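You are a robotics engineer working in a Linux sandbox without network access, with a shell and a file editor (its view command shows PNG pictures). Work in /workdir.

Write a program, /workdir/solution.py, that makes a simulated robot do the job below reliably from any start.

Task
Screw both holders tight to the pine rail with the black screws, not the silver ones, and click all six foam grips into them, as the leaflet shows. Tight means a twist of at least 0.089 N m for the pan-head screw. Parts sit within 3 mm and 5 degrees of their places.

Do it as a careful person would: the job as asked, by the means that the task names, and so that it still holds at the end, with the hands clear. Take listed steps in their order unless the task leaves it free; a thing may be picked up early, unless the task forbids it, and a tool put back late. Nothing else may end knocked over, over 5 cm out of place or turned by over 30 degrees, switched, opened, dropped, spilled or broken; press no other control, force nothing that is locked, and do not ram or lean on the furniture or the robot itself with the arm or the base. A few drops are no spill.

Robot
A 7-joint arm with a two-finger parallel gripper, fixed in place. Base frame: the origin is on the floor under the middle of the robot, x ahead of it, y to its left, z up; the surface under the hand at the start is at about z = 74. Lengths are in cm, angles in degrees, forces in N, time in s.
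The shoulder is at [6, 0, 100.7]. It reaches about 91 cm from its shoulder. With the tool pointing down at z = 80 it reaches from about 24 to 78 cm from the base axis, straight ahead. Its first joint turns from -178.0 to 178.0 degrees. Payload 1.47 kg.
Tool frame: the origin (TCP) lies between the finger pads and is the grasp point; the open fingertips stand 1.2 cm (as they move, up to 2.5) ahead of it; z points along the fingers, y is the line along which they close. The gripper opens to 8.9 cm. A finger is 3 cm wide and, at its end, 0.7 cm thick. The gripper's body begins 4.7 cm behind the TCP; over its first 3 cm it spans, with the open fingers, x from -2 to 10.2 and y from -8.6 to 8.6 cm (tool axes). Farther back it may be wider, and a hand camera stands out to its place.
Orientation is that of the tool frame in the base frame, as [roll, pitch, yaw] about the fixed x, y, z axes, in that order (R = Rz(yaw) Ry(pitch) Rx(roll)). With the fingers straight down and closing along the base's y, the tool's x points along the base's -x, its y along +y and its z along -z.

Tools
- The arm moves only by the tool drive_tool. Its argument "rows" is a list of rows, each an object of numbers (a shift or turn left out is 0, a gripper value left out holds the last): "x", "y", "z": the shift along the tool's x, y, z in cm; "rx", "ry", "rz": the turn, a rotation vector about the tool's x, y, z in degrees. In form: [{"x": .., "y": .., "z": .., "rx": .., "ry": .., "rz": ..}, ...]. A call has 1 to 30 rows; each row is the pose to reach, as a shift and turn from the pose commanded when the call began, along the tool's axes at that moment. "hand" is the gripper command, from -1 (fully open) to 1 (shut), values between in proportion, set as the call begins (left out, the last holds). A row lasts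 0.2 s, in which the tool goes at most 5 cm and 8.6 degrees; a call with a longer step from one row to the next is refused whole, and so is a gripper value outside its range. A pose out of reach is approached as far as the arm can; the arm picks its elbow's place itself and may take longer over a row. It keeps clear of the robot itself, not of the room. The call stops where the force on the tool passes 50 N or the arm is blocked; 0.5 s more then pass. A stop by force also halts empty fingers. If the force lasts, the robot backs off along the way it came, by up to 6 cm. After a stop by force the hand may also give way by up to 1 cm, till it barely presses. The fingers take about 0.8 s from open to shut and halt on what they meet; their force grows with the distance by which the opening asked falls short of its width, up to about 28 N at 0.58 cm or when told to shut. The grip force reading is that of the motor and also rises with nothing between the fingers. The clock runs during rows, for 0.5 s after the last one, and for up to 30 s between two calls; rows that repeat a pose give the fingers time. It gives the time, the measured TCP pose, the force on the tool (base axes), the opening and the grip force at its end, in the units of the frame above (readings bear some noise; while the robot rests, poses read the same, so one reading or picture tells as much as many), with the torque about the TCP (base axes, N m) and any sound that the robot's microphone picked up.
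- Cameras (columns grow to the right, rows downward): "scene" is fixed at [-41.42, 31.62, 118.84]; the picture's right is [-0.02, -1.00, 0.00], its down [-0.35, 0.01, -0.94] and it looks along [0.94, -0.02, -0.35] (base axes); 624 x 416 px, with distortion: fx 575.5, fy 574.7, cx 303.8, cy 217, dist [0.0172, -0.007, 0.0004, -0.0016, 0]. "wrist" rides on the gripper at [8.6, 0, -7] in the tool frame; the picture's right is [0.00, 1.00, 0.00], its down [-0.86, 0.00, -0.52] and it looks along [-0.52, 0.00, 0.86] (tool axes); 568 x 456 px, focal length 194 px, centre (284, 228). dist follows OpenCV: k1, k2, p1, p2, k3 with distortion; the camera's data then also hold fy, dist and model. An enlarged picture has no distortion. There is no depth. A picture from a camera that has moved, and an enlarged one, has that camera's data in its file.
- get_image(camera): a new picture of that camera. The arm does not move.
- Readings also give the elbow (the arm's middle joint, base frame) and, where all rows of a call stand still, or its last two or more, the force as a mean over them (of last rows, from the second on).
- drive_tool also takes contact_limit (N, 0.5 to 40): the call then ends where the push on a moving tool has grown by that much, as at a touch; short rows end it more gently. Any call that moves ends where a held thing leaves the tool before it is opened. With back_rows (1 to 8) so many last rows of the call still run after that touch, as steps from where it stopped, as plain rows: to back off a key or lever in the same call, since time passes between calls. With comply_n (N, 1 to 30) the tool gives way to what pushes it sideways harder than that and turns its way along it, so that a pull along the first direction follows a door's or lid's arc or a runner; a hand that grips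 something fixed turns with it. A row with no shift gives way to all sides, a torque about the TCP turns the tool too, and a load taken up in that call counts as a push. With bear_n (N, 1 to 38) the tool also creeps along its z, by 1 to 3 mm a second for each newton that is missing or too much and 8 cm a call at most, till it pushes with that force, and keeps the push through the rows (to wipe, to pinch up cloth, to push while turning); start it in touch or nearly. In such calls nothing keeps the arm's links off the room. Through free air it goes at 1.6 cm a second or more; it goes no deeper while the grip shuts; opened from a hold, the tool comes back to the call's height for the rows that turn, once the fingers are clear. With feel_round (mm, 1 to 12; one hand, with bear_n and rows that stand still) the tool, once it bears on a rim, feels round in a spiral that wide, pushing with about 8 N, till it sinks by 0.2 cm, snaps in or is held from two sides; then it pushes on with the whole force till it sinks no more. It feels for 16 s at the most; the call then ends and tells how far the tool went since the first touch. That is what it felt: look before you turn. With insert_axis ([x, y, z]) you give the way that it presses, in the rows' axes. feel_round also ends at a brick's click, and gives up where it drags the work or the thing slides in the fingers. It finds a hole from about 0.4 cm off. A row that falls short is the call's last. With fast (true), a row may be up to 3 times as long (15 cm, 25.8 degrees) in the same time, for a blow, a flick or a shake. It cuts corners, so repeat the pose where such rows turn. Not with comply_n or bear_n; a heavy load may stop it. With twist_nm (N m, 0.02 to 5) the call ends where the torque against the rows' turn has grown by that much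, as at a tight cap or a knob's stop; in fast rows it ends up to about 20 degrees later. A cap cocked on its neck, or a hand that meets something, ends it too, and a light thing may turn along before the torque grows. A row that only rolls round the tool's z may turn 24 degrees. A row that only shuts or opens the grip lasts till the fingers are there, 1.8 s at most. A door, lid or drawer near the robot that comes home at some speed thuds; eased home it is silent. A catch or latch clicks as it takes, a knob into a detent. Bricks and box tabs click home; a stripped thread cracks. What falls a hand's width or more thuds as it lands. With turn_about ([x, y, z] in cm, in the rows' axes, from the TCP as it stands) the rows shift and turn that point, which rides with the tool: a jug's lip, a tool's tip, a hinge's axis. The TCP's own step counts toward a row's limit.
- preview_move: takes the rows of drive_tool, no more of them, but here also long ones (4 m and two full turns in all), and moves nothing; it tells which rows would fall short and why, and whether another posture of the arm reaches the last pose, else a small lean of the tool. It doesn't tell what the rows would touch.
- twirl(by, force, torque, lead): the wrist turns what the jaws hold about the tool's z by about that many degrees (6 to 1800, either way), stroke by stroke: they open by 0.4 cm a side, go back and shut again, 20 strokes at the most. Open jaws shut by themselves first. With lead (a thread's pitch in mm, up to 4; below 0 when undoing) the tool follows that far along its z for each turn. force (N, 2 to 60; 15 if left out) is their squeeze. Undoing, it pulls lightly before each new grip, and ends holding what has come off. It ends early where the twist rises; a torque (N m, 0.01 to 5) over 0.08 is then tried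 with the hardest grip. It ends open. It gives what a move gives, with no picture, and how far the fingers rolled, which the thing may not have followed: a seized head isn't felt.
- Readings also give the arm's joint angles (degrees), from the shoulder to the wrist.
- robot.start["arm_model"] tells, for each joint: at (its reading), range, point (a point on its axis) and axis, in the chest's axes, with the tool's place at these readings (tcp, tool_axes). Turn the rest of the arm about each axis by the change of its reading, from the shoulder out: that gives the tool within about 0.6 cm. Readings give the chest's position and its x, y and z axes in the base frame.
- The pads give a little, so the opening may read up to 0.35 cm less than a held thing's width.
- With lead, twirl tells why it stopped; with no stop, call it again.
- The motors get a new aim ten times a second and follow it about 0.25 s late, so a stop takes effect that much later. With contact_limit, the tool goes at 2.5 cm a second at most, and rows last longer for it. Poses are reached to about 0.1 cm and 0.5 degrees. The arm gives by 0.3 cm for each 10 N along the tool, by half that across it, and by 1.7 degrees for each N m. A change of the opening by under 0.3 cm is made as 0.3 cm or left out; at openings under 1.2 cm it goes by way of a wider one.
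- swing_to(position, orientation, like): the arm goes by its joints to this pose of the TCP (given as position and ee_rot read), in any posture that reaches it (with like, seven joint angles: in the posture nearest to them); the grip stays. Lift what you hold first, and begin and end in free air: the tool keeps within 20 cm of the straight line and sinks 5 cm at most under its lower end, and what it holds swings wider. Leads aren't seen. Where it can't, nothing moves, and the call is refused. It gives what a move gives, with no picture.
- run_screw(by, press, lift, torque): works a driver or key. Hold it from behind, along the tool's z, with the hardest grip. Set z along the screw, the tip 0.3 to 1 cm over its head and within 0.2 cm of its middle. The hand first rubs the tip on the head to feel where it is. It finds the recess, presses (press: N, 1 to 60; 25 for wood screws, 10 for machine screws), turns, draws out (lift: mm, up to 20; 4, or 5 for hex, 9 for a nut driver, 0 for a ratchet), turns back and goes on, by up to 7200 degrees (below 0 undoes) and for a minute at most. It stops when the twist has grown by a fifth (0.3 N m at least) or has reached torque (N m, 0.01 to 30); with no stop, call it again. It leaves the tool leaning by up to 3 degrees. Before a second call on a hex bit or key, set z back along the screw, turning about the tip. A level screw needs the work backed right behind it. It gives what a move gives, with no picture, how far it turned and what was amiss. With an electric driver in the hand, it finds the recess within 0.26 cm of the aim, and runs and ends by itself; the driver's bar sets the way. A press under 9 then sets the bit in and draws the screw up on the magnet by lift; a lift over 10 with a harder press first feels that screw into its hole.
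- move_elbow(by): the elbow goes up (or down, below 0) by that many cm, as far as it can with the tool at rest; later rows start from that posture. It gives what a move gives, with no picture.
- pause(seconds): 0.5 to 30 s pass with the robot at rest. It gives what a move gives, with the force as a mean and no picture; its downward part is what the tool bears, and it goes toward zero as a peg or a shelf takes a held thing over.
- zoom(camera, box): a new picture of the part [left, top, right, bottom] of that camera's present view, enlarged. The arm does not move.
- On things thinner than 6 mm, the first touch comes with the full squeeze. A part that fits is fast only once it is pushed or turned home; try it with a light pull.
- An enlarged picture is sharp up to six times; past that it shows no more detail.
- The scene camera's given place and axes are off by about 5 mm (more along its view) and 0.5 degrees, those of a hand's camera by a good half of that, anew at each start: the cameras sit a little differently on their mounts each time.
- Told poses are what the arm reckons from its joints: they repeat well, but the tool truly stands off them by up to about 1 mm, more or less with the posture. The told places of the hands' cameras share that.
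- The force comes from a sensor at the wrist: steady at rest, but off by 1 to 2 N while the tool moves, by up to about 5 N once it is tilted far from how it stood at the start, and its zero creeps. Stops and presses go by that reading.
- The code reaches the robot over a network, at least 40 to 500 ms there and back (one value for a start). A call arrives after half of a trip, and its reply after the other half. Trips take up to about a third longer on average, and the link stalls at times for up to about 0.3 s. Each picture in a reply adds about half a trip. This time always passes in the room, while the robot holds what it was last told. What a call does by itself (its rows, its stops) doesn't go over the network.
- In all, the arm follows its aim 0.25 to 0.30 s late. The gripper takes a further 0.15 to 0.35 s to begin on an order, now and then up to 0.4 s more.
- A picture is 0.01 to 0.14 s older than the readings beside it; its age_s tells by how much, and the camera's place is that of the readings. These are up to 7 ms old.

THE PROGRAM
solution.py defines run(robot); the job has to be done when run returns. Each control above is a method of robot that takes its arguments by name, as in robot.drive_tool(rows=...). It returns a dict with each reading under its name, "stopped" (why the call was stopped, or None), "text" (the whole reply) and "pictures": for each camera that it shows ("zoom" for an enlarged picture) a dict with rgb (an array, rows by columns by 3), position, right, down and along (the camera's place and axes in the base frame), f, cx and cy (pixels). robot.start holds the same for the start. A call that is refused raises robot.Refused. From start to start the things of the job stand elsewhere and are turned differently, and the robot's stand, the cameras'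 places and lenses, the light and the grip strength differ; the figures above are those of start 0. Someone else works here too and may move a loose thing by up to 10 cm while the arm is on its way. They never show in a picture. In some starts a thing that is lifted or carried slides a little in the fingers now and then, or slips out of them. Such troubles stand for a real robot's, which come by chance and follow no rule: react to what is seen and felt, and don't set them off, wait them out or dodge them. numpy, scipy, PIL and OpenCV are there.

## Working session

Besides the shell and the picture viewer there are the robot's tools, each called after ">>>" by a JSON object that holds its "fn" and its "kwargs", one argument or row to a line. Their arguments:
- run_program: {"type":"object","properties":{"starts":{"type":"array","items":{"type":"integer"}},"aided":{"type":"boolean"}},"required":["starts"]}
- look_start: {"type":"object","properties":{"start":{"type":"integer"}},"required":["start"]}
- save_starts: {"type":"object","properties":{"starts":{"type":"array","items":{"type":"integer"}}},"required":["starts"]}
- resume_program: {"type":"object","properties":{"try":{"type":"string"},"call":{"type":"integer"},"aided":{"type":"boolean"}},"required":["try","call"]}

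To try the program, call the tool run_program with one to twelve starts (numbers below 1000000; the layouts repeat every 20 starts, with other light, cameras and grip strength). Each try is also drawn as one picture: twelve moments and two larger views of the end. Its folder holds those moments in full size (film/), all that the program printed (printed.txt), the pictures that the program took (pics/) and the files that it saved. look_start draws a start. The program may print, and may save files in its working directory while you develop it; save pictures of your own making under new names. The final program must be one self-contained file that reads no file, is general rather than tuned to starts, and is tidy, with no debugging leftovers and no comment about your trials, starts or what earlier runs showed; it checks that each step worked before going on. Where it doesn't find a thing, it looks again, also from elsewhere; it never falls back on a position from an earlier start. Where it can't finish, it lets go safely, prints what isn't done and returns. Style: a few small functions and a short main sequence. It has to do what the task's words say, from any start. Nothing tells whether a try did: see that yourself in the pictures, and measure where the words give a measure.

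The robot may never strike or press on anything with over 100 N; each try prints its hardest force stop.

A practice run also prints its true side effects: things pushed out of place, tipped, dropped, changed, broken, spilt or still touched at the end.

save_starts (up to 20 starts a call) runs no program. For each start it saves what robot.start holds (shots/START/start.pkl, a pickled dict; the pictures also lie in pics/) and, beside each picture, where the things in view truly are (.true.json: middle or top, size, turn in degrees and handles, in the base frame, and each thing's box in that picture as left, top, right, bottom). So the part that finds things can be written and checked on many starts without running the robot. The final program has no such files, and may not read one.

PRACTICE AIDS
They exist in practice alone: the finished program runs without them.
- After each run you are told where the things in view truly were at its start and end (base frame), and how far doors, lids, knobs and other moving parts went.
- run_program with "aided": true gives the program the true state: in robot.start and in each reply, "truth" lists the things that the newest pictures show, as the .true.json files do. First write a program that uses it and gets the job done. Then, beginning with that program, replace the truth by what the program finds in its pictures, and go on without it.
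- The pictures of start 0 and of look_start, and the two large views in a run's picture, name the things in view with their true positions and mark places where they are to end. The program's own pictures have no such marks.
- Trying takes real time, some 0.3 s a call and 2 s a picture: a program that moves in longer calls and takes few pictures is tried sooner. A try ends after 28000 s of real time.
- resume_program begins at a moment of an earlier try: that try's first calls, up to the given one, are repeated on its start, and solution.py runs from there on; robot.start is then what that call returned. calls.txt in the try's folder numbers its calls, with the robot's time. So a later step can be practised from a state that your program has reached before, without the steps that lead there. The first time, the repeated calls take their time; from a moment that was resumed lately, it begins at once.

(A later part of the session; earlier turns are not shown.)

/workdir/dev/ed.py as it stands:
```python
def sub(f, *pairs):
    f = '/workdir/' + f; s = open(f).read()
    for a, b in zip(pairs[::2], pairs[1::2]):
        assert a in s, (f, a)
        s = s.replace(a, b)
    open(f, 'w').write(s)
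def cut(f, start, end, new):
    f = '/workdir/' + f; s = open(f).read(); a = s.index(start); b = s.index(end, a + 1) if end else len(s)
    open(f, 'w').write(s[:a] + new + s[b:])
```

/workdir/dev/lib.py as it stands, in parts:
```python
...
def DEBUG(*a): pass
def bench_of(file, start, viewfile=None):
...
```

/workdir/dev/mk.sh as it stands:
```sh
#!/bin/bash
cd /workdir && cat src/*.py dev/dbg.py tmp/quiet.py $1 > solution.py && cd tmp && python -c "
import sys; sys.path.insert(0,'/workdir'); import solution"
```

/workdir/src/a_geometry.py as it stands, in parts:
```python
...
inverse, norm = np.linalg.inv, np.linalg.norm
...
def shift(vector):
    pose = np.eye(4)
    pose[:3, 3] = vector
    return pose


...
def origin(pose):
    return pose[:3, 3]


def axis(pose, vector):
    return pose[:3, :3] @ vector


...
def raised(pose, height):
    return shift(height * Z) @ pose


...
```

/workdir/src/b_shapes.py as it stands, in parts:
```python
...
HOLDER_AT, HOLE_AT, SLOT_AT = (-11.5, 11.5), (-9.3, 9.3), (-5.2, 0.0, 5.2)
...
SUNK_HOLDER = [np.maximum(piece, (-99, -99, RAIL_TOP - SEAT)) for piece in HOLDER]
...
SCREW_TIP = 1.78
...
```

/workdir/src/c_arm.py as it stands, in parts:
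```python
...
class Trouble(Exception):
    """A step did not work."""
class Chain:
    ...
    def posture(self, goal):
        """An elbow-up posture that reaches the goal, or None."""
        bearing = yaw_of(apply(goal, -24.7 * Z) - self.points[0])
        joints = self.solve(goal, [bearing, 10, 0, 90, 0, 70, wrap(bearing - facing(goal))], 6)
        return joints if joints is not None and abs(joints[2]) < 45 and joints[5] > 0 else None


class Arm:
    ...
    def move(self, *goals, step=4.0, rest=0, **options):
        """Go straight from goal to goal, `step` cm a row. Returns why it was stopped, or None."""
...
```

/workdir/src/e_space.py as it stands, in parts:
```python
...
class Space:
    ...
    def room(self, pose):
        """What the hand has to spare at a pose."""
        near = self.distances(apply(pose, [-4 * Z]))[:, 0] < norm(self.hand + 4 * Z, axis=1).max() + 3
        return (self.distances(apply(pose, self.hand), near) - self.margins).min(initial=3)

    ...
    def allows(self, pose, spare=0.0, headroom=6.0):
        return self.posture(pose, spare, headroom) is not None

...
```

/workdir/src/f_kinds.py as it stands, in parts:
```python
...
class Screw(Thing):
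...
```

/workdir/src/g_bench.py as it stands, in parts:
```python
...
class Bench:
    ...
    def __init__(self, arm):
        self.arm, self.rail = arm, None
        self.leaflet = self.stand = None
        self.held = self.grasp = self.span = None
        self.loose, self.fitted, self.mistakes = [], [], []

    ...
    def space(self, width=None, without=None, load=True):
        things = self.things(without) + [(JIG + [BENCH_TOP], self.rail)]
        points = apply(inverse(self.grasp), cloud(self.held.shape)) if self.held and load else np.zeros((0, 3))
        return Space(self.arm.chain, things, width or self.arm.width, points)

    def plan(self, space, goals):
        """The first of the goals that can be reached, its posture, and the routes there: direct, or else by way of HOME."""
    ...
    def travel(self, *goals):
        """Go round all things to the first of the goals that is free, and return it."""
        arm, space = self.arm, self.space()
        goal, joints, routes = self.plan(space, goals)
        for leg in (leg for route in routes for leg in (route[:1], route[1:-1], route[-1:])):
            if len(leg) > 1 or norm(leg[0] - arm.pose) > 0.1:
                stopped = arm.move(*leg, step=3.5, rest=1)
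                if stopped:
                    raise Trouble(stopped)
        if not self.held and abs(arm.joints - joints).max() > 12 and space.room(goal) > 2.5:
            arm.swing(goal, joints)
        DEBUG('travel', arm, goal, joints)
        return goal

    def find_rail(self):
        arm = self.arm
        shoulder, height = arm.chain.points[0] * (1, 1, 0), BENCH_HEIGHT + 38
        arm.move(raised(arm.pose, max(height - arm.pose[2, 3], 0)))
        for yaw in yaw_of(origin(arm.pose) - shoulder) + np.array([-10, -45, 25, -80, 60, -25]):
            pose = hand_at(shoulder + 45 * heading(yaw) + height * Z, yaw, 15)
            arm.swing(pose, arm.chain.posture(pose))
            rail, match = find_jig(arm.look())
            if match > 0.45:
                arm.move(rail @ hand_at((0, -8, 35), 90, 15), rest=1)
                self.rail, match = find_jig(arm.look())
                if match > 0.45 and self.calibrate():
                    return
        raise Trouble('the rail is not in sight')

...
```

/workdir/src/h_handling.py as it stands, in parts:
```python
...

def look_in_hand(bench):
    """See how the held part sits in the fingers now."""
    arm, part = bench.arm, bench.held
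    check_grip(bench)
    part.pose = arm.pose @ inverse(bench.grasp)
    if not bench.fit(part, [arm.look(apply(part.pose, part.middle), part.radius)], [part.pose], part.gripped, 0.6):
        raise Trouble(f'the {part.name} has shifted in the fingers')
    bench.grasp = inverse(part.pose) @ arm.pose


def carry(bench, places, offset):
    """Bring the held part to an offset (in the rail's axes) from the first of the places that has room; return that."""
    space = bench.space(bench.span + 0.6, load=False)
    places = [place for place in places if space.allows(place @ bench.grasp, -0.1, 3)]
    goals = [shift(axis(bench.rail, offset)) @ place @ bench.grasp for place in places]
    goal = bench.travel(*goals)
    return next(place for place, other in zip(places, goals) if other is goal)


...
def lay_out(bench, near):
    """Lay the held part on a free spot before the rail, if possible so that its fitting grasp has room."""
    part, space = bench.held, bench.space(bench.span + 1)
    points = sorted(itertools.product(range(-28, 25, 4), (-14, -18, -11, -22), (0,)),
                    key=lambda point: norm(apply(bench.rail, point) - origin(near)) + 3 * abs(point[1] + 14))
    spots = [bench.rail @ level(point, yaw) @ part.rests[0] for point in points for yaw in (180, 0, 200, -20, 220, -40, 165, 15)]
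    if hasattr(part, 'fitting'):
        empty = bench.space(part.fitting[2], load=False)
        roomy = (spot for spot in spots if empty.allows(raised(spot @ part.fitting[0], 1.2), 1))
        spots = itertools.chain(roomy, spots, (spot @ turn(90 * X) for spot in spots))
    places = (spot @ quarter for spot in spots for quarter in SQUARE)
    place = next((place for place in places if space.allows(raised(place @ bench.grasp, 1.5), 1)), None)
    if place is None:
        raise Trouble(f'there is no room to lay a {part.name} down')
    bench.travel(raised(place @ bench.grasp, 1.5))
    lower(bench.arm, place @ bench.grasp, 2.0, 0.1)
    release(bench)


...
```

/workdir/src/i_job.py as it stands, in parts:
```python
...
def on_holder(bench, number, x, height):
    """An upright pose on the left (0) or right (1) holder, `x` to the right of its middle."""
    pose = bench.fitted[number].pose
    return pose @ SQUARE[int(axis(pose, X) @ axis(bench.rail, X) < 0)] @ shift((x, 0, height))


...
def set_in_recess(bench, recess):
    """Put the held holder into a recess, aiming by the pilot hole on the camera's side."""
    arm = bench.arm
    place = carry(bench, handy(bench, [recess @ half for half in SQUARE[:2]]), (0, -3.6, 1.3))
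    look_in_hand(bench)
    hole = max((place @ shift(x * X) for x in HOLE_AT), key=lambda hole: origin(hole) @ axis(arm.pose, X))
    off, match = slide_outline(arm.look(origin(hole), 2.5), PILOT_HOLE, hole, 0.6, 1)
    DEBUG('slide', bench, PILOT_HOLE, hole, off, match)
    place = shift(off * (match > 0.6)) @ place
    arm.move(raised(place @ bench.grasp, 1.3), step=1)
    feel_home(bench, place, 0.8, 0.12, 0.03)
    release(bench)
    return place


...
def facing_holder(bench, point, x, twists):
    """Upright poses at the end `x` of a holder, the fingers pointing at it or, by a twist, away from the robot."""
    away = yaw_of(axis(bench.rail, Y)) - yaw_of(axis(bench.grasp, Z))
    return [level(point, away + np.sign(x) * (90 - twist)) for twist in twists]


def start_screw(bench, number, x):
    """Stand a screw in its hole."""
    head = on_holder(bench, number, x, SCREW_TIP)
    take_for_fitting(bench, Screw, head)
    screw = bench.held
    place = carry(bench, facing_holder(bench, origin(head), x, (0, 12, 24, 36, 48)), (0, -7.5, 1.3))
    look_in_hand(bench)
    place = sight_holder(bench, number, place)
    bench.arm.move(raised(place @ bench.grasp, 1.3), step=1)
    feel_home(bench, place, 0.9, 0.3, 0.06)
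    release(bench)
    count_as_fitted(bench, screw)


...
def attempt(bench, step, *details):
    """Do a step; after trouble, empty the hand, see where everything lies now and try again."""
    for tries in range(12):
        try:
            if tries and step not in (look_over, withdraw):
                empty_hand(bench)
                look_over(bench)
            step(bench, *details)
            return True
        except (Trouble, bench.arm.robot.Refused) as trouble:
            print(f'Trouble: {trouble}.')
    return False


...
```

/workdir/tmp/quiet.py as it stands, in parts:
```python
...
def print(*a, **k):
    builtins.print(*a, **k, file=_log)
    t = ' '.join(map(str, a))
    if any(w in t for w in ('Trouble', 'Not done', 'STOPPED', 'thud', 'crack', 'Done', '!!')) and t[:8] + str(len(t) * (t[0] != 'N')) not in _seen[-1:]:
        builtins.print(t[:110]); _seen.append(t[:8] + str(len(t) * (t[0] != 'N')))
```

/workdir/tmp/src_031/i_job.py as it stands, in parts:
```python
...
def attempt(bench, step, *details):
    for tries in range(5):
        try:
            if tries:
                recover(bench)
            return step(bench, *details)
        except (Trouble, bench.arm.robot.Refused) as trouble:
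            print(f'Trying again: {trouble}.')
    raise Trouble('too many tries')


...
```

```bash
cd /workdir; cat dev/ed.py; grep -h "holder H" runs/05[1-4]*/log.txt | awk '{print $5}' | sort | tr '\n' ' '; echo; grep -h "screw H" runs/05[1-4]*/log.txt | awk '{print $5}' | sort | tr '\n' ' '; echo; grep -h "holder H" runs/05[1-4]*/log.txt | awk '$5<0.88'; for s in $(seq 0 19); do ls -d runs/*_start$s | tail -1 | tr '\n' ' '; done
```

```text
def sub(f, *pairs):
    f = '/workdir/' + f; s = open(f).read()
    for a, b in zip(pairs[::2], pairs[1::2]):
        assert a in s, (f, a)
        s = s.replace(a, b)
    open(f, 'w').write(s)
def cut(f, start, end, new):
    f = '/workdir/' + f; s = open(f).read(); a = s.index(start); b = s.index(end, a + 1) if end else len(s)
    open(f, 'w').write(s[:a] + new + s[b:])
0.52 0.75 0.79 0.89 0.9 0.9 0.91 0.91 0.91 0.93 0.94 0.94 0.94 0.94 0.94 0.95 0.95 0.95 0.95 0.95 0.95 0.95 0.95 0.95 0.96 0.96 0.96 0.96 0.96 0.96 0.97 0.97 0.97 0.97 0.97 0.97 0.97 
0.55 0.57 0.58 0.62 0.62 0.65 0.65 0.65 0.66 0.66 0.67 0.67 0.67 0.71 0.73 0.74 0.75 0.76 0.78 0.78 0.78 0.79 0.79 0.8 0.8 0.8 0.81 0.81 0.81 0.82 0.82 0.82 0.82 0.83 0.83 0.83 0.84 0.84 0.84 0.84 0.85 0.85 0.85 0.85 0.86 0.87 0.87 0.89 0.89 0.89 0.89 0.91 0.91 0.96 0.98 0.99 0.99 0.99 1.0 1.0 1.0 1.0 1.0 
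  fit 201 holder H 0.75 [ 0.14 -0.    0.01] [-0.  0. -1.] err [0.09 0.07 0.31] tilt 3
  fit 119 holder H 0.52 [-0.33  0.    0.  ] [-0.  0. -0.] err [ 0.03 -0.04  1.96] tilt 0
  fit 232 holder H 0.79 [-0.11 -0.    0.01] [ 0.  0. -0.] err [0.05 0.02 0.24] tilt 3
runs/042_start0 runs/053_start1 runs/030_start2 runs/053_start3 runs/030_start4 runs/053_start5 runs/053_start6 runs/054_start7 runs/047_start8 runs/031_start9 runs/051_start10 runs/047_start11 runs/051_start12 runs/053_start13 runs/051_start14 runs/054_start15 runs/054_start16 runs/054_start17 runs/054_start18 runs/054_start19 
```

```bash
cd /workdir; cat > tmp/e.py <<'E'
exec(open('dev/ed.py').read())
sub('src/g_bench.py',
"""        self.leaflet = self.stand = None
""","""        self.leaflet = self.stand = self.arrival = None
""",
"""        goal, joints, routes = self.plan(space, goals)
        for leg in (leg for route in routes for leg in (route[:1], route[1:-1], route[-1:])):
            if len(leg) > 1 or norm(leg[0] - arm.pose) > 0.1:
                stopped = arm.move(*leg, step=3.5, rest=1)
                if stopped:
                    raise Trouble(stopped)
""","""        goal, joints, routes = self.plan(space, goals)
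        self.arrival, wary = None, {'contact_limit': 6} if self.held else {}
        for route in routes:
            for leg, options in ((route[:1], {}), (route[1:-1], {}), (route[-1:], wary)):
                stopped = (len(leg) > 1 or norm(leg[0] - arm.pose) > 0.1) and arm.move(*leg, step=3.5, rest=1, **options)
                if stopped:
                    raise Trouble(stopped)
""",
"""        DEBUG('travel', arm, goal, joints)
        return goal
""","""        DEBUG('travel', arm, goal, joints)
        self.arrival = goal
        return goal

    def back_out(self):
        \"\"\"Leave a tight place by the way the hand came.\"\"\"
        arm = self.arm
        out = raised(arm.pose if self.arrival is None else self.arrival, 2)
        arm.move(raised(arm.pose, max(out[2, 3] - arm.pose[2, 3], 0)), out, step=1.5)
        self.arrival = raised(out, -2)
""")
sub('src/h_handling.py',
"""def look_in_hand(bench):""","""def look_in_hand(bench, least=0.4):""",
"""part.gripped, 0.6):""","""part.gripped, 0.6, least):""",
"""    places = [place for place in places if space.allows(place @ bench.grasp, -0.1, 3)]
""","""    places = [place for headroom in (9, 3) for place in places if space.allows(place @ bench.grasp, -0.1, headroom)]
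""",
"""    bench.travel(raised(place @ bench.grasp, 1.5))
""","""    bench.travel(raised(place @ bench.grasp, 3))
""")
sub('src/i_job.py',
"""(0, -3.6, 1.3))
    look_in_hand(bench)""","""(0, -3.6, 1.3))
    look_in_hand(bench, 0.7)""",
"(0, 12, 24, 36, 48))","range(0, 61, 6))",
"""            if tries and step not in (look_over, withdraw):
""","""            if tries:
                bench.back_out()
            if tries and step not in (look_over, withdraw):
""")
E
python3 tmp/e.py
cat > tmp/x.py <<'E'
exec(open('dev/lib.py').read())
import os
for s in range(20):
    fs=[f for d in sorted(glob.glob(f'runs/*_start{s}'))[::-1] for f in sorted(glob.glob(d+'/stage*.pkl'),key=lambda f:int(f.split('stage')[1][:-4]))]
    b=None
    for f in fs:
        try: b=bench_of(f,s)
        except Exception as e: continue
        if len(b.fitted)>=2: break
    if b is None or len(b.fitted)<2: print(s,'none'); continue
    b.fitted=b.fitted[:2]
    for h in b.fitted: h.shape=SUNK_HOLDER
    sc=Screw(np.eye(4)); b.held=sc; b.grasp=sc.fitting[0]; b.span=.9; b.arm.width=.9
    print(s,origin(inverse(b.rail)@b.stand)[:2],end=' ')
    sp=b.space(1.5,load=False); sp2=b.space()
    for n in (0,1):
      for x in HOLE_AT:
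        head=on_holder(b,n,x,SCREW_TIP); tw=range(0,61,6); r=[]
        for hr in (9,3):
          for t,pl in zip(tw,facing_holder(b,origin(head),x,tw)):
            j=sp.posture(pl@b.grasp,-.1,hr)
            if j is not None and sp2.posture(shift(axis(b.rail,(0,-7.5,1.3)))@pl@b.grasp) is not None: r.append((t,hr,int(j[3]),round(float(sp.room(pl@b.grasp)),2)))
        print(r[:1],len(r),end=' ')
    print()
E
python3 tmp/x.py
```

```text
0 [39.75  1.5 ] [(0, 9, 112, 0.18)] 22 [(18, 9, 99, 0.0)] 8 [(18, 9, 115, 0.0)] 8 [(30, 9, 46, 0.17)] 13 
1 [30.25 12.25] [(0, 9, 88, 0.18)] 22 [(18, 9, 103, 0.04)] 8 [(18, 9, 109, -0.04)] 8 [(0, 9, 56, 0.18)] 22 
2 [36.5  8. ] [(0, 9, 101, 0.18)] 22 [(18, 9, 115, 0.0)] 8 [(18, 9, 120, 0.0)] 8 [(0, 9, 75, 0.18)] 22 
3 [33.75  6.75] [(0, 9, 72, 0.18)] 22 [(18, 9, 108, 0.01)] 8 [(18, 9, 107, -0.02)] 8 [(12, 9, 86, -0.05)] 18 
4 [32.   14.25] [(0, 9, 95, 0.18)] 22 [(18, 9, 118, 0.0)] 8 [(18, 9, 120, 0.0)] 8 [(0, 9, 85, 0.18)] 22 
5 [33.75  7.  ] [(0, 9, 106, 0.18)] 22 [(18, 9, 111, 0.01)] 8 [(18, 9, 120, -0.02)] 8 [(12, 9, 69, 0.18)] 18 
6 [35.75 -0.75] [(0, 9, 106, 0.18)] 22 [(18, 9, 111, 0.08)] 8 [(18, 9, 119, -0.09)] 8 [(30, 9, 81, -0.08)] 12 
7 [35.75  8.  ] [(0, 9, 112, 0.18)] 22 [(18, 9, 99, -0.02)] 8 [(18, 9, 115, 0.01)] 8 [(30, 9, 46, 0.17)] 13 
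8 [35.5  0.5] [(0, 9, 104, 0.18)] 22 [(18, 9, 119, -0.04)] 10 [(18, 9, 124, 0.06)] 10 [(30, 9, 97, 0.03)] 12 
9 [35.  4.] [(0, 9, 72, 0.18)] 22 [(18, 9, 108, 0.0)] 8 [(18, 9, 107, 0.0)] 8 [(18, 9, 89, 0.18)] 16 
10 [33.5   5.75] [(0, 9, 106, 0.18)] 22 [(18, 9, 111, -0.0)] 8 [(18, 9, 120, -0.01)] 8 [(24, 9, 78, 0.18)] 14 
11 [41.5 -1.5] [(0, 9, 99, 0.18)] 22 [(18, 9, 86, -0.01)] 8 [(18, 9, 103, 0.07)] 8 [(54, 9, 51, 0.08)] 5 
12 [35.5 -0.5] [(0, 9, 81, 0.18)] 22 [(18, 9, 106, 0.04)] 8 [(18, 9, 108, -0.08)] 8 [(42, 9, 94, -0.08)] 8 
13 [37. 10.] [(0, 9, 87, 0.18)] 22 [(18, 9, 103, -0.04)] 8 [(18, 9, 108, 0.04)] 10 [(0, 9, 55, 0.18)] 22 
14 [37.5   7.75] [(0, 9, 110, 0.18)] 22 [(18, 9, 106, 0.07)] 8 [(18, 9, 117, -0.06)] 8 [(12, 9, 51, 0.18)] 20 
15 [35. -6.] [(0, 9, 97, 0.18)] 22 [(18, 9, 93, -0.09)] 8 [(18, 9, 106, 0.07)] 6 [(54, 9, 71, 0.1)] 4 
16 [39.25  8.75] [(0, 9, 112, 0.18)] 22 [(18, 9, 99, 0.01)] 8 [(18, 9, 115, -0.02)] 8 [(30, 9, 47, 0.17)] 13 
17 [38.5   8.75] [(0, 9, 105, 0.18)] 22 [(18, 9, 113, 0.02)] 8 [(18, 9, 120, -0.03)] 8 [(0, 9, 66, 0.18)] 22 
18 [38.   -1.75] [(0, 9, 88, 0.18)] 22 [(18, 9, 103, 0.05)] 8 [(18, 9, 109, -0.04)] 8 [(30, 9, 78, 0.02)] 12 
19 [37.75  3.  ] [(0, 9, 110, 0.18)] 22 [(18, 9, 106, 0.02)] 8 [(18, 9, 118, -0.02)] 8 [(18, 9, 57, 0.18)] 16 
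```

```bash
cd /workdir; cat > tmp/e.py <<'E'
exec(open('dev/ed.py').read())
cut('src/g_bench.py',"    def back_out","    def find_rail",'''    def back_out(self):
        """Leave a tight place: go up, and over to where the last journey ended."""
        arm = self.arm
        arrival = arm.pose if self.arrival is None else self.arrival
        height = max(arrival[2, 3] + 2, arm.pose[2, 3])
        arm.move(*(raised(pose, height - pose[2, 3]) for pose in (arm.pose, arrival)), step=1.5)
        self.arrival = arrival

''')
sub('src/h_handling.py',"for headroom in (9, 3)","for headroom in (15, 9, 3)")
E
python3 tmp/e.py; sed -i 's/for hr in (9,3)/for hr in (15,9,3)/' tmp/x.py; python3 tmp/x.py | awk '{print $1, $(NF-4),$(NF-3),$(NF-2),$(NF-1)}' | tr '\n' ';'; dev/mk.sh; grep -h pressing runs/054*/log.txt | awk '{gsub(/[][]/," "); print $6}' | sort -n | tail -8 | tr '\n' ' '
```

```text
0 [(42, 15, 60, 0.16)];1 [(6, 15, 61, 0.18)];2 [(0, 15, 75, 0.18)];3 [(12, 15, 86, -0.05)];4 [(0, 15, 85, 0.18)];5 [(12, 15, 69, 0.18)];6 [(30, 15, 81, -0.08)];7 [(42, 15, 60, 0.16)];8 [(30, 15, 97, 0.03)];9 [(18, 15, 89, 0.18)];10 [(24, 15, 78, 0.18)];11 [(60, 15, 58, -0.08)];12 [(42, 15, 94, -0.08)];13 [(6, 15, 60, 0.18)];14 [(18, 15, 57, 0.18)];15 [(54, 15, 71, 0.1)];16 [(42, 15, 60, 0.16)];17 [(0, 15, 66, 0.18)];18 [(30, 15, 78, 0.02)];19 [(18, 15, 57, 0.18)];10.91 10.99 11.05 11.29 12.64 12.68 12.88 16.68 
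```

>>> {"fn": "run_program", "kwargs": {
  "starts": [15,16,0,1,11,2],
  "aided": true
}}

```text
start 15: the program ran to its end; ended at 2113 s after 1680 calls; force stops 0; side effects: hr tools power is still touched; picture: runs/055_start15/film.png
truly, at the start (base frame, cm): three-slot holder middle [36.9, 33.7, 77.0], turned 117.0 degrees; three-slot holder middle [50.8, 13.6, 77.0], turned -53.0 degrees; foam grip middle [26.7, 53.8, 75.3], turned 101.0 degrees; foam grip middle [16.3, 50.0, 75.3], turned -160.0 degrees; foam grip middle [51.7, 59.7, 75.3], turned 142.0 degrees; foam grip middle [35.0, 21.7, 75.3], turned 151.0 degrees; foam grip middle [39.7, 56.5, 75.3], turned 87.0 degrees; foam grip middle [58.1, 45.9, 75.3], turned 72.0 degrees; pan-head screw middle [58.7, -1.6, 74.3], turned 117.0 degrees; boxed screw middle [23.3, 41.4, 74.7], turned -147.0 degrees; boxed screw middle [21.4, 39.4, 74.7], turned 85.0 degrees; screw carton middle [20.7, 41.5, 74.8], turned -41.0 degrees; boxed screw middle [20.2, 43.7, 74.7], turned -88.0 degrees; boxed screw middle [18.5, 42.0, 74.7], turned -102.0 degrees; rack top rail middle [59.6, 28.1, 75.9], turned -45.0 degrees
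truly, at the end (base frame, cm): three-slot holder middle [51.3, 36.2, 80.5], turned 135.0 degrees; three-slot holder middle [67.6, 19.9, 80.5], turned -45.0 degrees; foam grip middle [26.7, 53.8, 75.3], turned 101.0 degrees; foam grip middle [16.3, 50.0, 75.3], turned -160.0 degrees; foam grip middle [51.7, 59.7, 75.3], turned 142.0 degrees; foam grip middle [35.0, 21.7, 75.3], turned 151.0 degrees; foam grip middle [39.7, 56.5, 75.3], turned 87.0 degrees; foam grip middle [58.1, 45.9, 75.3], turned 72.0 degrees; electric cross screwdriver middle [80.3, -2.0, 96.2], turned -31.0 degrees; way bar (green end pushed in: it drives in; red: o middle [80.5, -2.7, 91.2], slid to 0.5 (shut -0.5, open 0.5); electric cross screwdriver shaft middle [81.2, -2.7, 85.9], turned to -27845.0 degrees (shut 0.0, open 360.0); tool block middle [80.3, -0.9, 77.5], turned -31.0 degrees; screw block middle [72.7, -6.2, 75.1], turned -45.0 degrees; rack top rail middle [59.5, 28.1, 75.9], turned -45.0 degrees
truly, parts that move: way bar (green end pushed in: it drives in; red: o slides from -5 (shut) to 5 (open) mm: 5 at the start, 5 to 5 on the way, 5 at the end; electric cross screwdriver shaft turns from 0 (shut) to 360 (open) degrees: 0 at the start, -27845 to 0 on the way, -27845 at the end
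Trouble: the screwdriver does not sink into its place.
Not done: put driver back

start 16: the program ran to its end; ended at 2204 s after 1474 calls; force stops 0; side effects: none; picture: runs/055_start16/film.png
truly, at the start (base frame, cm): three-slot holder middle [40.9, 15.6, 77.0], turned 0.0 degrees; three-slot holder middle [54.6, -0.4, 77.0], turned 160.0 degrees; foam grip middle [35.7, 28.6, 75.3], turned 13.0 degrees; foam grip middle [36.8, 59.0, 75.3], turned -72.0 degrees; foam grip middle [38.0, 49.3, 75.3], turned 11.0 degrees; foam grip middle [45.0, 52.2, 75.3], turned 22.0 degrees; foam grip middle [55.3, 46.2, 75.3], turned -53.0 degrees; foam grip middle [18.6, 50.7, 75.3], turned 53.0 degrees; pan-head screw middle [69.9, -19.2, 74.3], turned -89.0 degrees; pan-head screw middle [87.0, -8.8, 74.3], turned -64.0 degrees; pan-head screw middle [64.0, -12.2, 74.3], turned -39.0 degrees; rack top rail middle [59.6, 21.0, 75.9], turned -45.0 degrees; screw block middle [72.7, -13.3, 75.1], turned -45.0 degrees; leaflet middle [79.9, 30.9, 87.3], turned -49.0 degrees; boxed screw middle [21.4, 32.4, 74.7], turned 85.0 degrees
truly, at the end (base frame, cm): three-slot holder middle [51.5, 29.0, 80.5], turned -45.0 degrees; three-slot holder middle [67.7, 12.7, 80.5], turned 135.0 degrees; foam grip middle [47.8, 32.6, 81.2], turned 134.0 degrees; foam grip middle [67.7, 12.7, 81.2], turned 136.0 degrees; foam grip middle [64.0, 16.4, 81.2], turned 136.0 degrees; foam grip middle [55.2, 25.3, 81.2], turned -45.0 degrees; foam grip middle [51.5, 29.0, 81.2], turned -45.0 degrees; foam grip middle [64.4, -0.1, 75.4], turned 22.0 degrees; pan-head screw middle [61.2, 19.3, 77.4], turned 97.0 degrees; pan-head screw middle [58.1, 22.4, 77.4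], turned -92.0 degrees; rack top rail middle [59.6, 20.9, 75.9], turned -45.0 degrees; leaflet middle [79.9, 30.9, 87.3], turned -49.0 degrees; screw block middle [72.7, -13.3, 75.1], turned -45.0 degrees; boxed screw middle [23.3, 34.3, 74.7], turned -147.0 degrees; boxed screw middle [21.4, 32.4, 74.7], turned 85.0 degrees
truly, parts that move: way bar (green end pushed in: it drives in; red: o slides from -5 (shut) to 5 (open) mm: 5 at the start, 5 to 5 on the way, 5 at the end; electric cross screwdriver shaft turns from 0 (shut) to 360 (open) degrees: 0 at the start, -8971.3 to 0 on the way, -8971.3 at the end
Trouble: a screw has been moved.
    250 STOPPED stopped in row 14: the held thing left the tool; the commanded pose is now the measured one
Trouble: stopped in row 14: the held thing left the tool; the commanded pose is now the measured one.
    383 STOPPED stopped in row 1: the held thing left the tool; the commanded pose is now the measured one
Trouble: stopped in row 1: the held thing left the tool; the commanded pose is now the measured one.
Trouble: the hand finds no free way.
    887 heard: thud
    887 STOPPED stopped in row 2: the held thing left the tool; the commanded pose is now the measured one
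Trouble: stopped in row 2: the held thing left the tool; the commanded pose is now the measured one.
    1008 heard: thud
    1008 STOPPED stopped in row 14: the held thing left the tool; the commanded pose is now the measured one
Trouble: stopped in row 14: the held thing left the tool; the commanded pose is now the measured one.
Trouble: a foam grip is not where it was seen.
Not done: drop foam 1 5.2

start 0: the program ran to its end; ended at 1526 s after 915 calls; force stops 0; side effects: none; picture: runs/055_start0/film.png
truly, at the start (base frame, cm): three-slot holder middle [35.6, 22.0, 77.0], turned -33.0 degrees; three-slot holder middle [53.5, 1.1, 77.0], turned -88.0 degrees; foam grip middle [34.1, 44.5, 75.3], turned 52.0 degrees; foam grip middle [30.5, 54.1, 75.3], turned -176.0 degrees; foam grip middle [20.9, 54.9, 75.3], turned 51.0 degrees; foam grip middle [57.0, 49.4, 75.3], turned -62.0 degrees; foam grip middle [48.2, 50.4, 75.3], turned 104.0 degrees; foam grip middle [37.4, 50.3, 75.3], turned 106.0 degrees; pan-head screw middle [72.2, -6.0, 74.3], turned 178.0 degrees; boxed screw middle [23.3, 34.3, 74.7], turned -147.0 degrees; rack top rail middle [59.6, 21.0, 75.9], turned -45.0 degrees; boxed screw middle [21.4, 32.4, 74.7], turned 85.0 degrees; screw carton middle [20.7, 34.4, 74.8], turned -41.0 degrees; boxed screw middle [20.2, 36.6, 74.7], turned -88.0 degrees; boxed screw middle [18.5, 34.9, 74.7], turned -102.0 degrees
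truly, at the end (base frame, cm): three-slot holder middle [51.4, 29.1, 80.5], turned -45.0 degrees; three-slot holder middle [67.6, 12.8, 80.5], turned -45.0 degrees; foam grip middle [55.1, 25.4, 81.2], turned -44.0 degrees; foam grip middle [67.6, 12.8, 81.2], turned 134.0 degrees; foam grip middle [71.3, 9.1, 81.2], turned 135.0 degrees; foam grip middle [51.4, 29.1, 81.2], turned -45.0 degrees; foam grip middle [47.7, 32.8, 81.2], turned 136.0 degrees; foam grip middle [64.0, 16.5, 81.2], turned 135.0 degrees; pan-head screw middle [74.2, 6.3, 77.4], turned -113.0 degrees; pan-head screw middle [61.1, 19.4, 77.4], turned 9.0 degrees; pan-head screw middle [57.9, 22.5, 77.4], turned -88.0 degrees; rack top rail middle [59.5, 21.0, 75.9], turned -45.0 degrees; screw block middle [72.7, -13.3, 75.1], turned -45.0 degrees; leaflet middle [81.9, 37.1, 87.3], turned -36.0 degrees; electric cross screwdriver middle [88.9, -6.0, 89.9], turned -15.0 degrees; boxed screw middle [23.3, 34.3, 74.7], turned -147.0 degrees
truly, parts that move: way bar (green end pushed in: it drives in; red: o slides from -5 (shut) to 5 (open) mm: 5 at the start, 5 to 5 on the way, 5 at the end; electric cross screwdriver shaft turns from 0 (shut) to 360 (open) degrees: 0 at the start, -8915.7 to 0 on the way, -8915.7 at the end
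Trouble: the hand finds no free way.

start 1: the program ran to its end; ended at 1635 s after 894 calls; force stops 0; side effects: none; picture: runs/055_start1/film.png
truly, at the start (base frame, cm): three-slot holder middle [26.2, 31.8, 77.0], turned -53.0 degrees; three-slot holder middle [39.4, 31.9, 77.0], turned 129.0 degrees; foam grip middle [11.0, 62.4, 75.3], turned 130.0 degrees; foam grip middle [31.0, 66.1, 75.3], turned 146.0 degrees; foam grip middle [51.7, 49.0, 75.3], turned 110.0 degrees; foam grip middle [37.4, 60.7, 75.3], turned -138.0 degrees; foam grip middle [25.5, 71.4, 75.3], turned -171.0 degrees; foam grip middle [23.8, 61.9, 75.3], turned 165.0 degrees; pan-head screw middle [54.4, 7.6, 74.4], turned -102.0 degrees; boxed screw middle [14.3, 46.5, 74.7], turned 85.0 degrees; boxed screw middle [11.4, 49.1, 74.7], turned -102.0 degrees; boxed screw middle [16.2, 48.4, 74.7], turned -147.0 degrees; screw carton middle [13.6, 48.6, 74.8], turned -41.0 degrees; boxed screw middle [13.1, 50.8, 74.7], turned -88.0 degrees
truly, at the end (base frame, cm): three-slot holder middle [60.6, 27.1, 80.5], turned -45.0 degrees; three-slot holder middle [44.3, 43.3, 80.5], turned 135.0 degrees; foam grip middle [64.3, 23.4, 81.2], turned 136.0 degrees; foam grip middle [48.0, 39.6, 81.2], turned -45.0 degrees; foam grip middle [40.6, 47.0, 81.2], turned 134.0 degrees; foam grip middle [44.3, 43.3, 81.2], turned -45.0 degrees; foam grip middle [60.6, 27.1, 81.2], turned -45.0 degrees; foam grip middle [56.9, 30.7, 81.2], turned -46.0 degrees; pan-head screw middle [54.0, 33.6, 77.4], turned 18.0 degrees; pan-head screw middle [67.2, 20.5, 77.4], turned -120.0 degrees; pan-head screw middle [50.9, 36.7, 77.4], turned -126.0 degrees; rack top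 rail middle [52.5, 35.2, 75.9], turned -45.0 degrees; leaflet middle [68.9, 52.8, 87.3], turned -44.0 degrees; electric cross screwdriver middle [82.5, 22.4, 89.9], turned -12.0 degrees; way bar (green end pushed in: it drives in; red: o middle [82.5, 22.0, 84.8], slid to 0.5 (shut -0.5, open 0.5); screw block middle [65.6, 0.8, 75.1], turned -45.0 degrees
truly, parts that move: way bar (green end pushed in: it drives in; red: o slides from -5 (shut) to 5 (open) mm: 5 at the start, 5 to 5 on the way, 5 at the end; electric cross screwdriver shaft turns from 0 (shut) to 360 (open) degrees: 0 at the start, -8922.2 to 0 on the way, -8922.2 at the end
Trouble: a screw has been moved.

start 11: the program ran to its end; ended at 1702 s after 865 calls; force stops 0; side effects: none; picture: runs/055_start11/film.png
truly, at the start (base frame, cm): three-slot holder middle [40.9, 25.6, 77.0], turned -42.0 degrees; three-slot holder middle [55.7, 7.4, 77.0], turned 6.0 degrees; foam grip middle [37.7, 60.2, 75.3], turned -104.0 degrees; foam grip middle [42.3, 53.2, 75.3], turned -104.0 degrees; foam grip middle [37.4, 43.4, 75.3], turned -120.0 degrees; foam grip middle [40.2, 33.2, 75.3], turned -133.0 degrees; foam grip middle [40.4, 15.8, 75.3], turned 116.0 degrees; foam grip middle [68.1, 34.2, 75.3], turned 105.0 degrees; pan-head screw middle [60.8, -5.7, 74.3], turned 150.0 degrees; pan-head screw middle [70.5, -14.2, 74.3], turned -16.0 degrees; pan-head screw middle [64.9, -9.3, 74.3], turned -159.0 degrees; pan-head screw middle [65.9, 12.1, 74.7], turned -107.0 degrees; boxed screw middle [24.9, 35.9, 74.7], turned 85.0 degrees; boxed screw middle [26.8, 37.8, 74.7], turned -147.0 degrees; boxed screw middle [23.7, 40.2, 74.7], turned -88.0 degrees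; boxed screw middle [22.0, 38.5, 74.7], turned -102.0 degrees
truly, at the end (base frame, cm): three-slot holder middle [55.1, 32.5, 80.5], turned -45.0 degrees; three-slot holder middle [71.4, 16.3, 80.5], turned 135.0 degrees; foam grip middle [75.0, 12.6, 81.2], turned 135.0 degrees; foam grip middle [71.4, 16.3, 81.2], turned 135.0 degrees; foam grip middle [67.7, 20.0, 81.2], turned 135.0 degrees; foam grip middle [51.4, 36.2, 81.2], turned 135.0 degrees; foam grip middle [58.8, 28.9, 81.2], turned 135.0 degrees; foam grip middle [55.1, 32.5, 81.2], turned 135.0 degrees; pan-head screw middle [61.6, 26.0, 77.4], turned 89.0 degrees; pan-head screw middle [77.9, 9.7, 77.4], turned -165.0 degrees; pan-head screw middle [64.7, 22.9, 77.4], turned 134.0 degrees; rack top rail middle [63.2, 24.4, 75.9], turned -45.0 degrees; screw block middle [76.2, -9.8, 75.1], turned -45.0 degrees; leaflet middle [76.8, 47.9, 87.3], turned -39.0 degrees; boxed screw middle [26.8, 37.8, 74.7], turned -147.0 degrees; boxed screw middle [24.9, 35.9, 74.7], turned 85.0 degrees
truly, parts that move: way bar (green end pushed in: it drives in; red: o slides from -5 (shut) to 5 (open) mm: 5 at the start, 5 to 5 on the way, 5 at the end; electric cross screwdriver shaft turns from 0 (shut) to 360 (open) degrees: 0 at the start, -8984.8 to 0 on the way, -8984.8 at the end
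    202 STOPPED stopped in row 17: the held thing left the tool; the commanded pose is now the measured one
Trouble: stopped in row 17: the held thing left the tool; the commanded pose is now the measured one.

start 2: the program ran to its end; ended at 1565 s after 873 calls; force stops 0; side effects: none; picture: runs/055_start2/film.png
truly, at the start (base frame, cm): three-slot holder middle [19.1, 37.3, 77.0], turned -141.0 degrees; three-slot holder middle [54.2, -6.0, 77.0], turned 148.0 degrees; foam grip middle [36.4, 57.6, 75.3], turned 141.0 degrees; foam grip middle [14.8, 73.1, 75.3], turned -152.0 degrees; foam grip middle [21.0, 55.1, 75.3], turned -117.0 degrees; foam grip middle [28.9, 58.7, 75.3], turned 142.0 degrees; foam grip middle [5.3, 52.5, 75.3], turned 41.0 degrees; foam grip middle [12.4, 61.5, 75.3], turned 0.0 degrees; pan-head screw middle [52.8, 10.9, 74.3], turned -112.0 degrees; rack top rail middle [49.0, 31.6, 75.9], turned -45.0 degrees
truly, at the end (base frame, cm): three-slot holder middle [40.8, 39.6, 80.5], turned 135.0 degrees; three-slot holder middle [57.0, 23.4, 80.5], turned 135.0 degrees; foam grip middle [37.1, 43.3, 81.2], turned 136.0 degrees; foam grip middle [60.7, 19.7, 81.2], turned -45.0 degrees; foam grip middle [44.4, 36.0, 81.2], turned -45.0 degrees; foam grip middle [40.8, 39.6, 81.2], turned -44.0 degrees; foam grip middle [57.0, 23.4, 81.2], turned -45.0 degrees; foam grip middle [53.4, 27.1, 81.2], turned -44.0 degrees; pan-head screw middle [63.6, 16.8, 77.4], turned -71.0 degrees; pan-head screw middle [47.4, 33.1, 77.4], turned -93.0 degrees; pan-head screw middle [50.5, 30.0, 77.4], turned 103.0 degrees; rack top rail middle [48.9, 31.5, 75.9], turned -45.0 degrees; screw block middle [62.1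, -2.7, 75.1], turned -45.0 degrees; electric cross screwdriver middle [80.3, 11.8, 89.9], turned -24.0 degrees; leaflet middle [68.4, 51.2, 87.3], turned -50.0 degrees; boxed screw middle [12.7, 44.9, 74.7], turned -147.0 degrees
truly, parts that move: way bar (green end pushed in: it drives in; red: o slides from -5 (shut) to 5 (open) mm: 5 at the start, 5 to 5 on the way, 5 at the end; electric cross screwdriver shaft turns from 0 (shut) to 360 (open) degrees: 0 at the start, -8963.9 to 0 on the way, -8963.9 at the end
Trouble: a screw is not where it was seen.
```

```bash
cd /workdir; grep -n "STAGE drive_screw 1 9.3" -A60 runs/055_start15/log.txt | grep -v scores | cut -c1-150
```

```text
165:STAGE drive_screw 1 9.3 call 428 time 682.4 cpu 12
166-  socket [0.04 0.   0.  ] 0.7
167-  home 0 [0.02 0.04] 1.69
168-  home 1 [-0.2   0.02] 1.66
169-  home 2 [ 0.18 -0.23] 1.67
170-  home 3 [0.06 0.46] 1.67
171-  home 4 [-0.31 -0.29] 1.65
172-  home 5 [ 0.58 -0.  ] 1.68
173-  home 6 [-0.32  0.49] 1.64
174-  home 7 [ 0.1  -0.63] 1.66
175-  home 8 [0.48 0.55] 1.65
176-  home 9 [-0.74 -0.19] 1.67
177-  home 10 [ 0.84 -0.42] 1.66
178-  home 11 [-0.27  0.82] 1.66
179-  home 12 [-0.38 -0.65] 1.66
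180-  home 13 [0.96 0.31] 1.65
181-  home 14 [-0.88  0.29] 1.69
182-  home 15 [ 0.45 -0.81] 1.66
183-Trouble: the screwdriver does not sink into its place.
184-  socket [ 0.   -0.02  0.  ] 0.69
185-  home 0 [0.08 0.02] 1.68
186-  home 1 [-0.24  0.2 ] 1.67
187-  home 2 [ 0.21 -0.34] 1.69
188-  home 3 [0.05 0.41] 1.69
189-  home 4 [-0.23 -0.27] 1.65
190-  home 5 [0.67 0.04] 1.65
191-  home 6 [-0.4   0.48] 1.67
192-  home 7 [ 0.09 -0.7 ] 1.68
193-  home 8 [0.48 0.61] 1.67
194-  home 9 [-0.62 -0.06] 1.67
195-  home 10 [ 0.81 -0.4 ] 1.65
196-  home 11 [-0.2   0.78] 1.68
197-  home 12 [-0.39 -0.7 ] 1.67
198-  home 13 [0.81 0.31] 1.68
199-  home 14 [-0.8   0.42] 1.67
200-  home 15 [ 0.37 -0.79] 1.66
201-Trouble: the screwdriver does not sink into its place.
202-  socket [-0.02  0.02  0.  ] 0.7
203-  home 0 [-0.07  0.01] 1.68
204-  home 1 [-0.3   0.02] 1.68
205-  home 2 [ 0.1  -0.24] 1.68
206-  home 3 [-0.03  0.46] 1.67
207-  home 4 [-0.33 -0.36] 1.68
208-  home 5 [ 0.52 -0.04] 1.7
209-  home 6 [-0.33  0.47] 1.69
210-  home 7 [ 0.12 -0.55] 1.67
211-  home 8 [0.47 0.65] 1.68
212-  home 9 [-0.75 -0.05] 1.67
213-  home 10 [ 0.78 -0.34] 1.66
214-  home 11 [-0.15  0.86] 1.67
215-  home 12 [-0.42 -0.78] 1.68
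216-  home 13 [0.81 0.34] 1.69
217-  home 14 [-0.81  0.43] 1.71
218-  home 15 [ 0.3  -0.84] 1.7
219-Trouble: the screwdriver does not sink into its place.
220-  socket [-0.02  0.    0.  ] 0.72
221-  home 0 [0.05 0.1 ] 1.66
222-  home 1 [-0.16  0.06] 1.69
223-  home 2 [ 0.17 -0.22] 1.69
224-  home 3 [0.11 0.38] 1.68
225-  home 4 [-0.3  -0.23] 1.7
```

```bash
cd /workdir; grep -n "1008 heard" -B12 -A32 runs/055_start16/log.txt | grep -v 'scores \(leaf\|screw\|hold\)' | cut -c1-170; grep -n "no free way" -B6 -A4 runs/055_start16/log.txt runs/055_start0/log.txt | grep -v scores | cut -c1-190
```

```text
330-  pressing 2 -0.23 [-1.01 -0.86  5.22] [ 0.    0.13 -0.04]
331-  foam err [-0.21  0.02  0.03] tilt 0
332-STAGE click_foam 1 0.0 call 968 time 1558.0 cpu 45
333-  fit 976 foam g 2 0.74 [-0.06  0.08 -0.03] [-2. -0. -0.] err [-0.08 -0.13 -0.01] tilt 90
334-  notch [ 0.04  0.7   0.05 -0.04]
335-  take foam grip -1.6 0 2.8 4.4 [ 0.  0. -1.]
336-  fit 979 foam g 1 0.87 [ 0.01 -0.01  0.01] [-0.  0. -0.] err [-0.09 -0.14 -0.02] tilt 90
337-  lowered 0.01
338-  fit 997 foam g 2 0.79 [-0.02  0.08 -0.1 ] [ 0.  0. -0.] err [-0.09 -0.01  0.  ] tilt 90
339-  notch [ 0.46 -0.01 -0.11  0.06]
340-  fit 1001 foam g 1 0.96 [ 0.02 -0.03  0.05] [-0.  0. -0.] err [-0.14  0.01 -0.02] tilt 90
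341-  lowered 0.03
342:    1008 heard: thud
343-    1008 STOPPED stopped in row 14: the held thing left the tool; the commanded pose is now the measured one
344-Trouble: stopped in row 14: the held thing left the tool; the commanded pose is now the measured one.
348-  scores foam grip [0.8  0.45]
350-survey 1047 leafle 8,12; screwd 39,8; holder ; foam g 18,-12; screw ;
351-  fit 1054 foam g 2 0.32 [-0.11  0.13  0.07] [ 3. -0. -0.] err [-0.03 -0.06 -0.06] tilt 90
352-  fit 1054 foam g 2 0.38 [-0.15  0.1  -0.04] [  2. -11.   4.] err [ 0.09 -0.08 -0.01] tilt 90
353-Trouble: a foam grip is not where it was seen.
357-  scores foam grip [0.8  0.45]
359-survey 1087 leafle 8,12; screwd 39,8; holder ; foam g 18,-12; screw ;
360-  fit 1094 foam g 2 0.37 [-0.75  0.09  0.15] [ -1. -90.   1.] err [-0.07  0.    0.58] tilt 90
361-  fit 1094 foam g 2 0.42 [-0.14  0.09 -0.03] [  2. -10.   4.] err [ 0.08 -0.06 -0.02] tilt 90
362-Trouble: a foam grip is not where it was seen.
366-  scores foam grip [0.45 0.8 ]
368-survey 1129 leafle 8,12; screwd 39,8; holder ; foam g -12,27; screw ;
369-  fit 1135 foam g 2 0.22 [-0.01  0.02  0.4 ] [-7. -0.  0.] err [-0.57 27.28 -5.96] tilt 0
370-  fit 1135 foam g 2 0.27 [-1.35  0.88  0.71] [-17. -66. -12.] err [-1.35 27.76 -4.62] tilt 0
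371-Trouble: a foam grip is not where it was seen.
runs/055_start16/log.txt-191-  ease 0.58 [-0.23 -0.2   0.01] -0.03
runs/055_start16/log.txt-192-  ease 0.27 [-0.39 -0.15  0.11] -0.05
runs/055_start16/log.txt-193-  ease 0.01 [-0.19 -0.07  0.14] -0.03
runs/055_start16/log.txt-194-STAGE drive_screw 1 9.3 call 576 time 876.7 cpu 24
runs/055_start16/log.txt-195-  socket [-0.12  0.06  0.  ] 0.42
runs/055_start16/log.txt-196-  socket [0.   0.22 0.  ] 0.45
runs/055_start16/log.txt:197:Trouble: the hand finds no free way.
runs/055_start16/log.txt-198-  socket [-0.1   0.02  0.  ] 0.47
runs/055_start16/log.txt-199-  home 0 [-0.04  0.04] -0.19
runs/055_start16/log.txt-200-  ease -4.51 [-0.2  0.   0.1] 0.01
runs/055_start16/log.txt-201-  ease -4.02 [ 0.01 -0.17  0.24] 0.0
--
runs/055_start0/log.txt-79-  home 8 [0.15 0.09] -0.07
runs/055_start0/log.txt-80-STAGE start_screw 1 -9.3 call 357 time 514.4 cpu 10
runs/055_start0/log.txt-81-  fit 365 screw 2 0.79 [0.03 0.07 0.19] [-8. -0.  1.] err [-0.01 -0.    0.04] tilt 81
runs/055_start0/log.txt-82-  take screw 0.27 0 0.9 3.25 [ 0. -0. -1.]
runs/055_start0/log.txt-83-  fit 369 screw 1 0.7 [-0.01  0.03 -0.04] [-0. -0.  0.] err [-0.06 -0.01  0.04] tilt 81
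runs/055_start0/log.txt-84-  lowered -0.1
runs/055_start0/log.txt:85:Trouble: the hand finds no free way.
```

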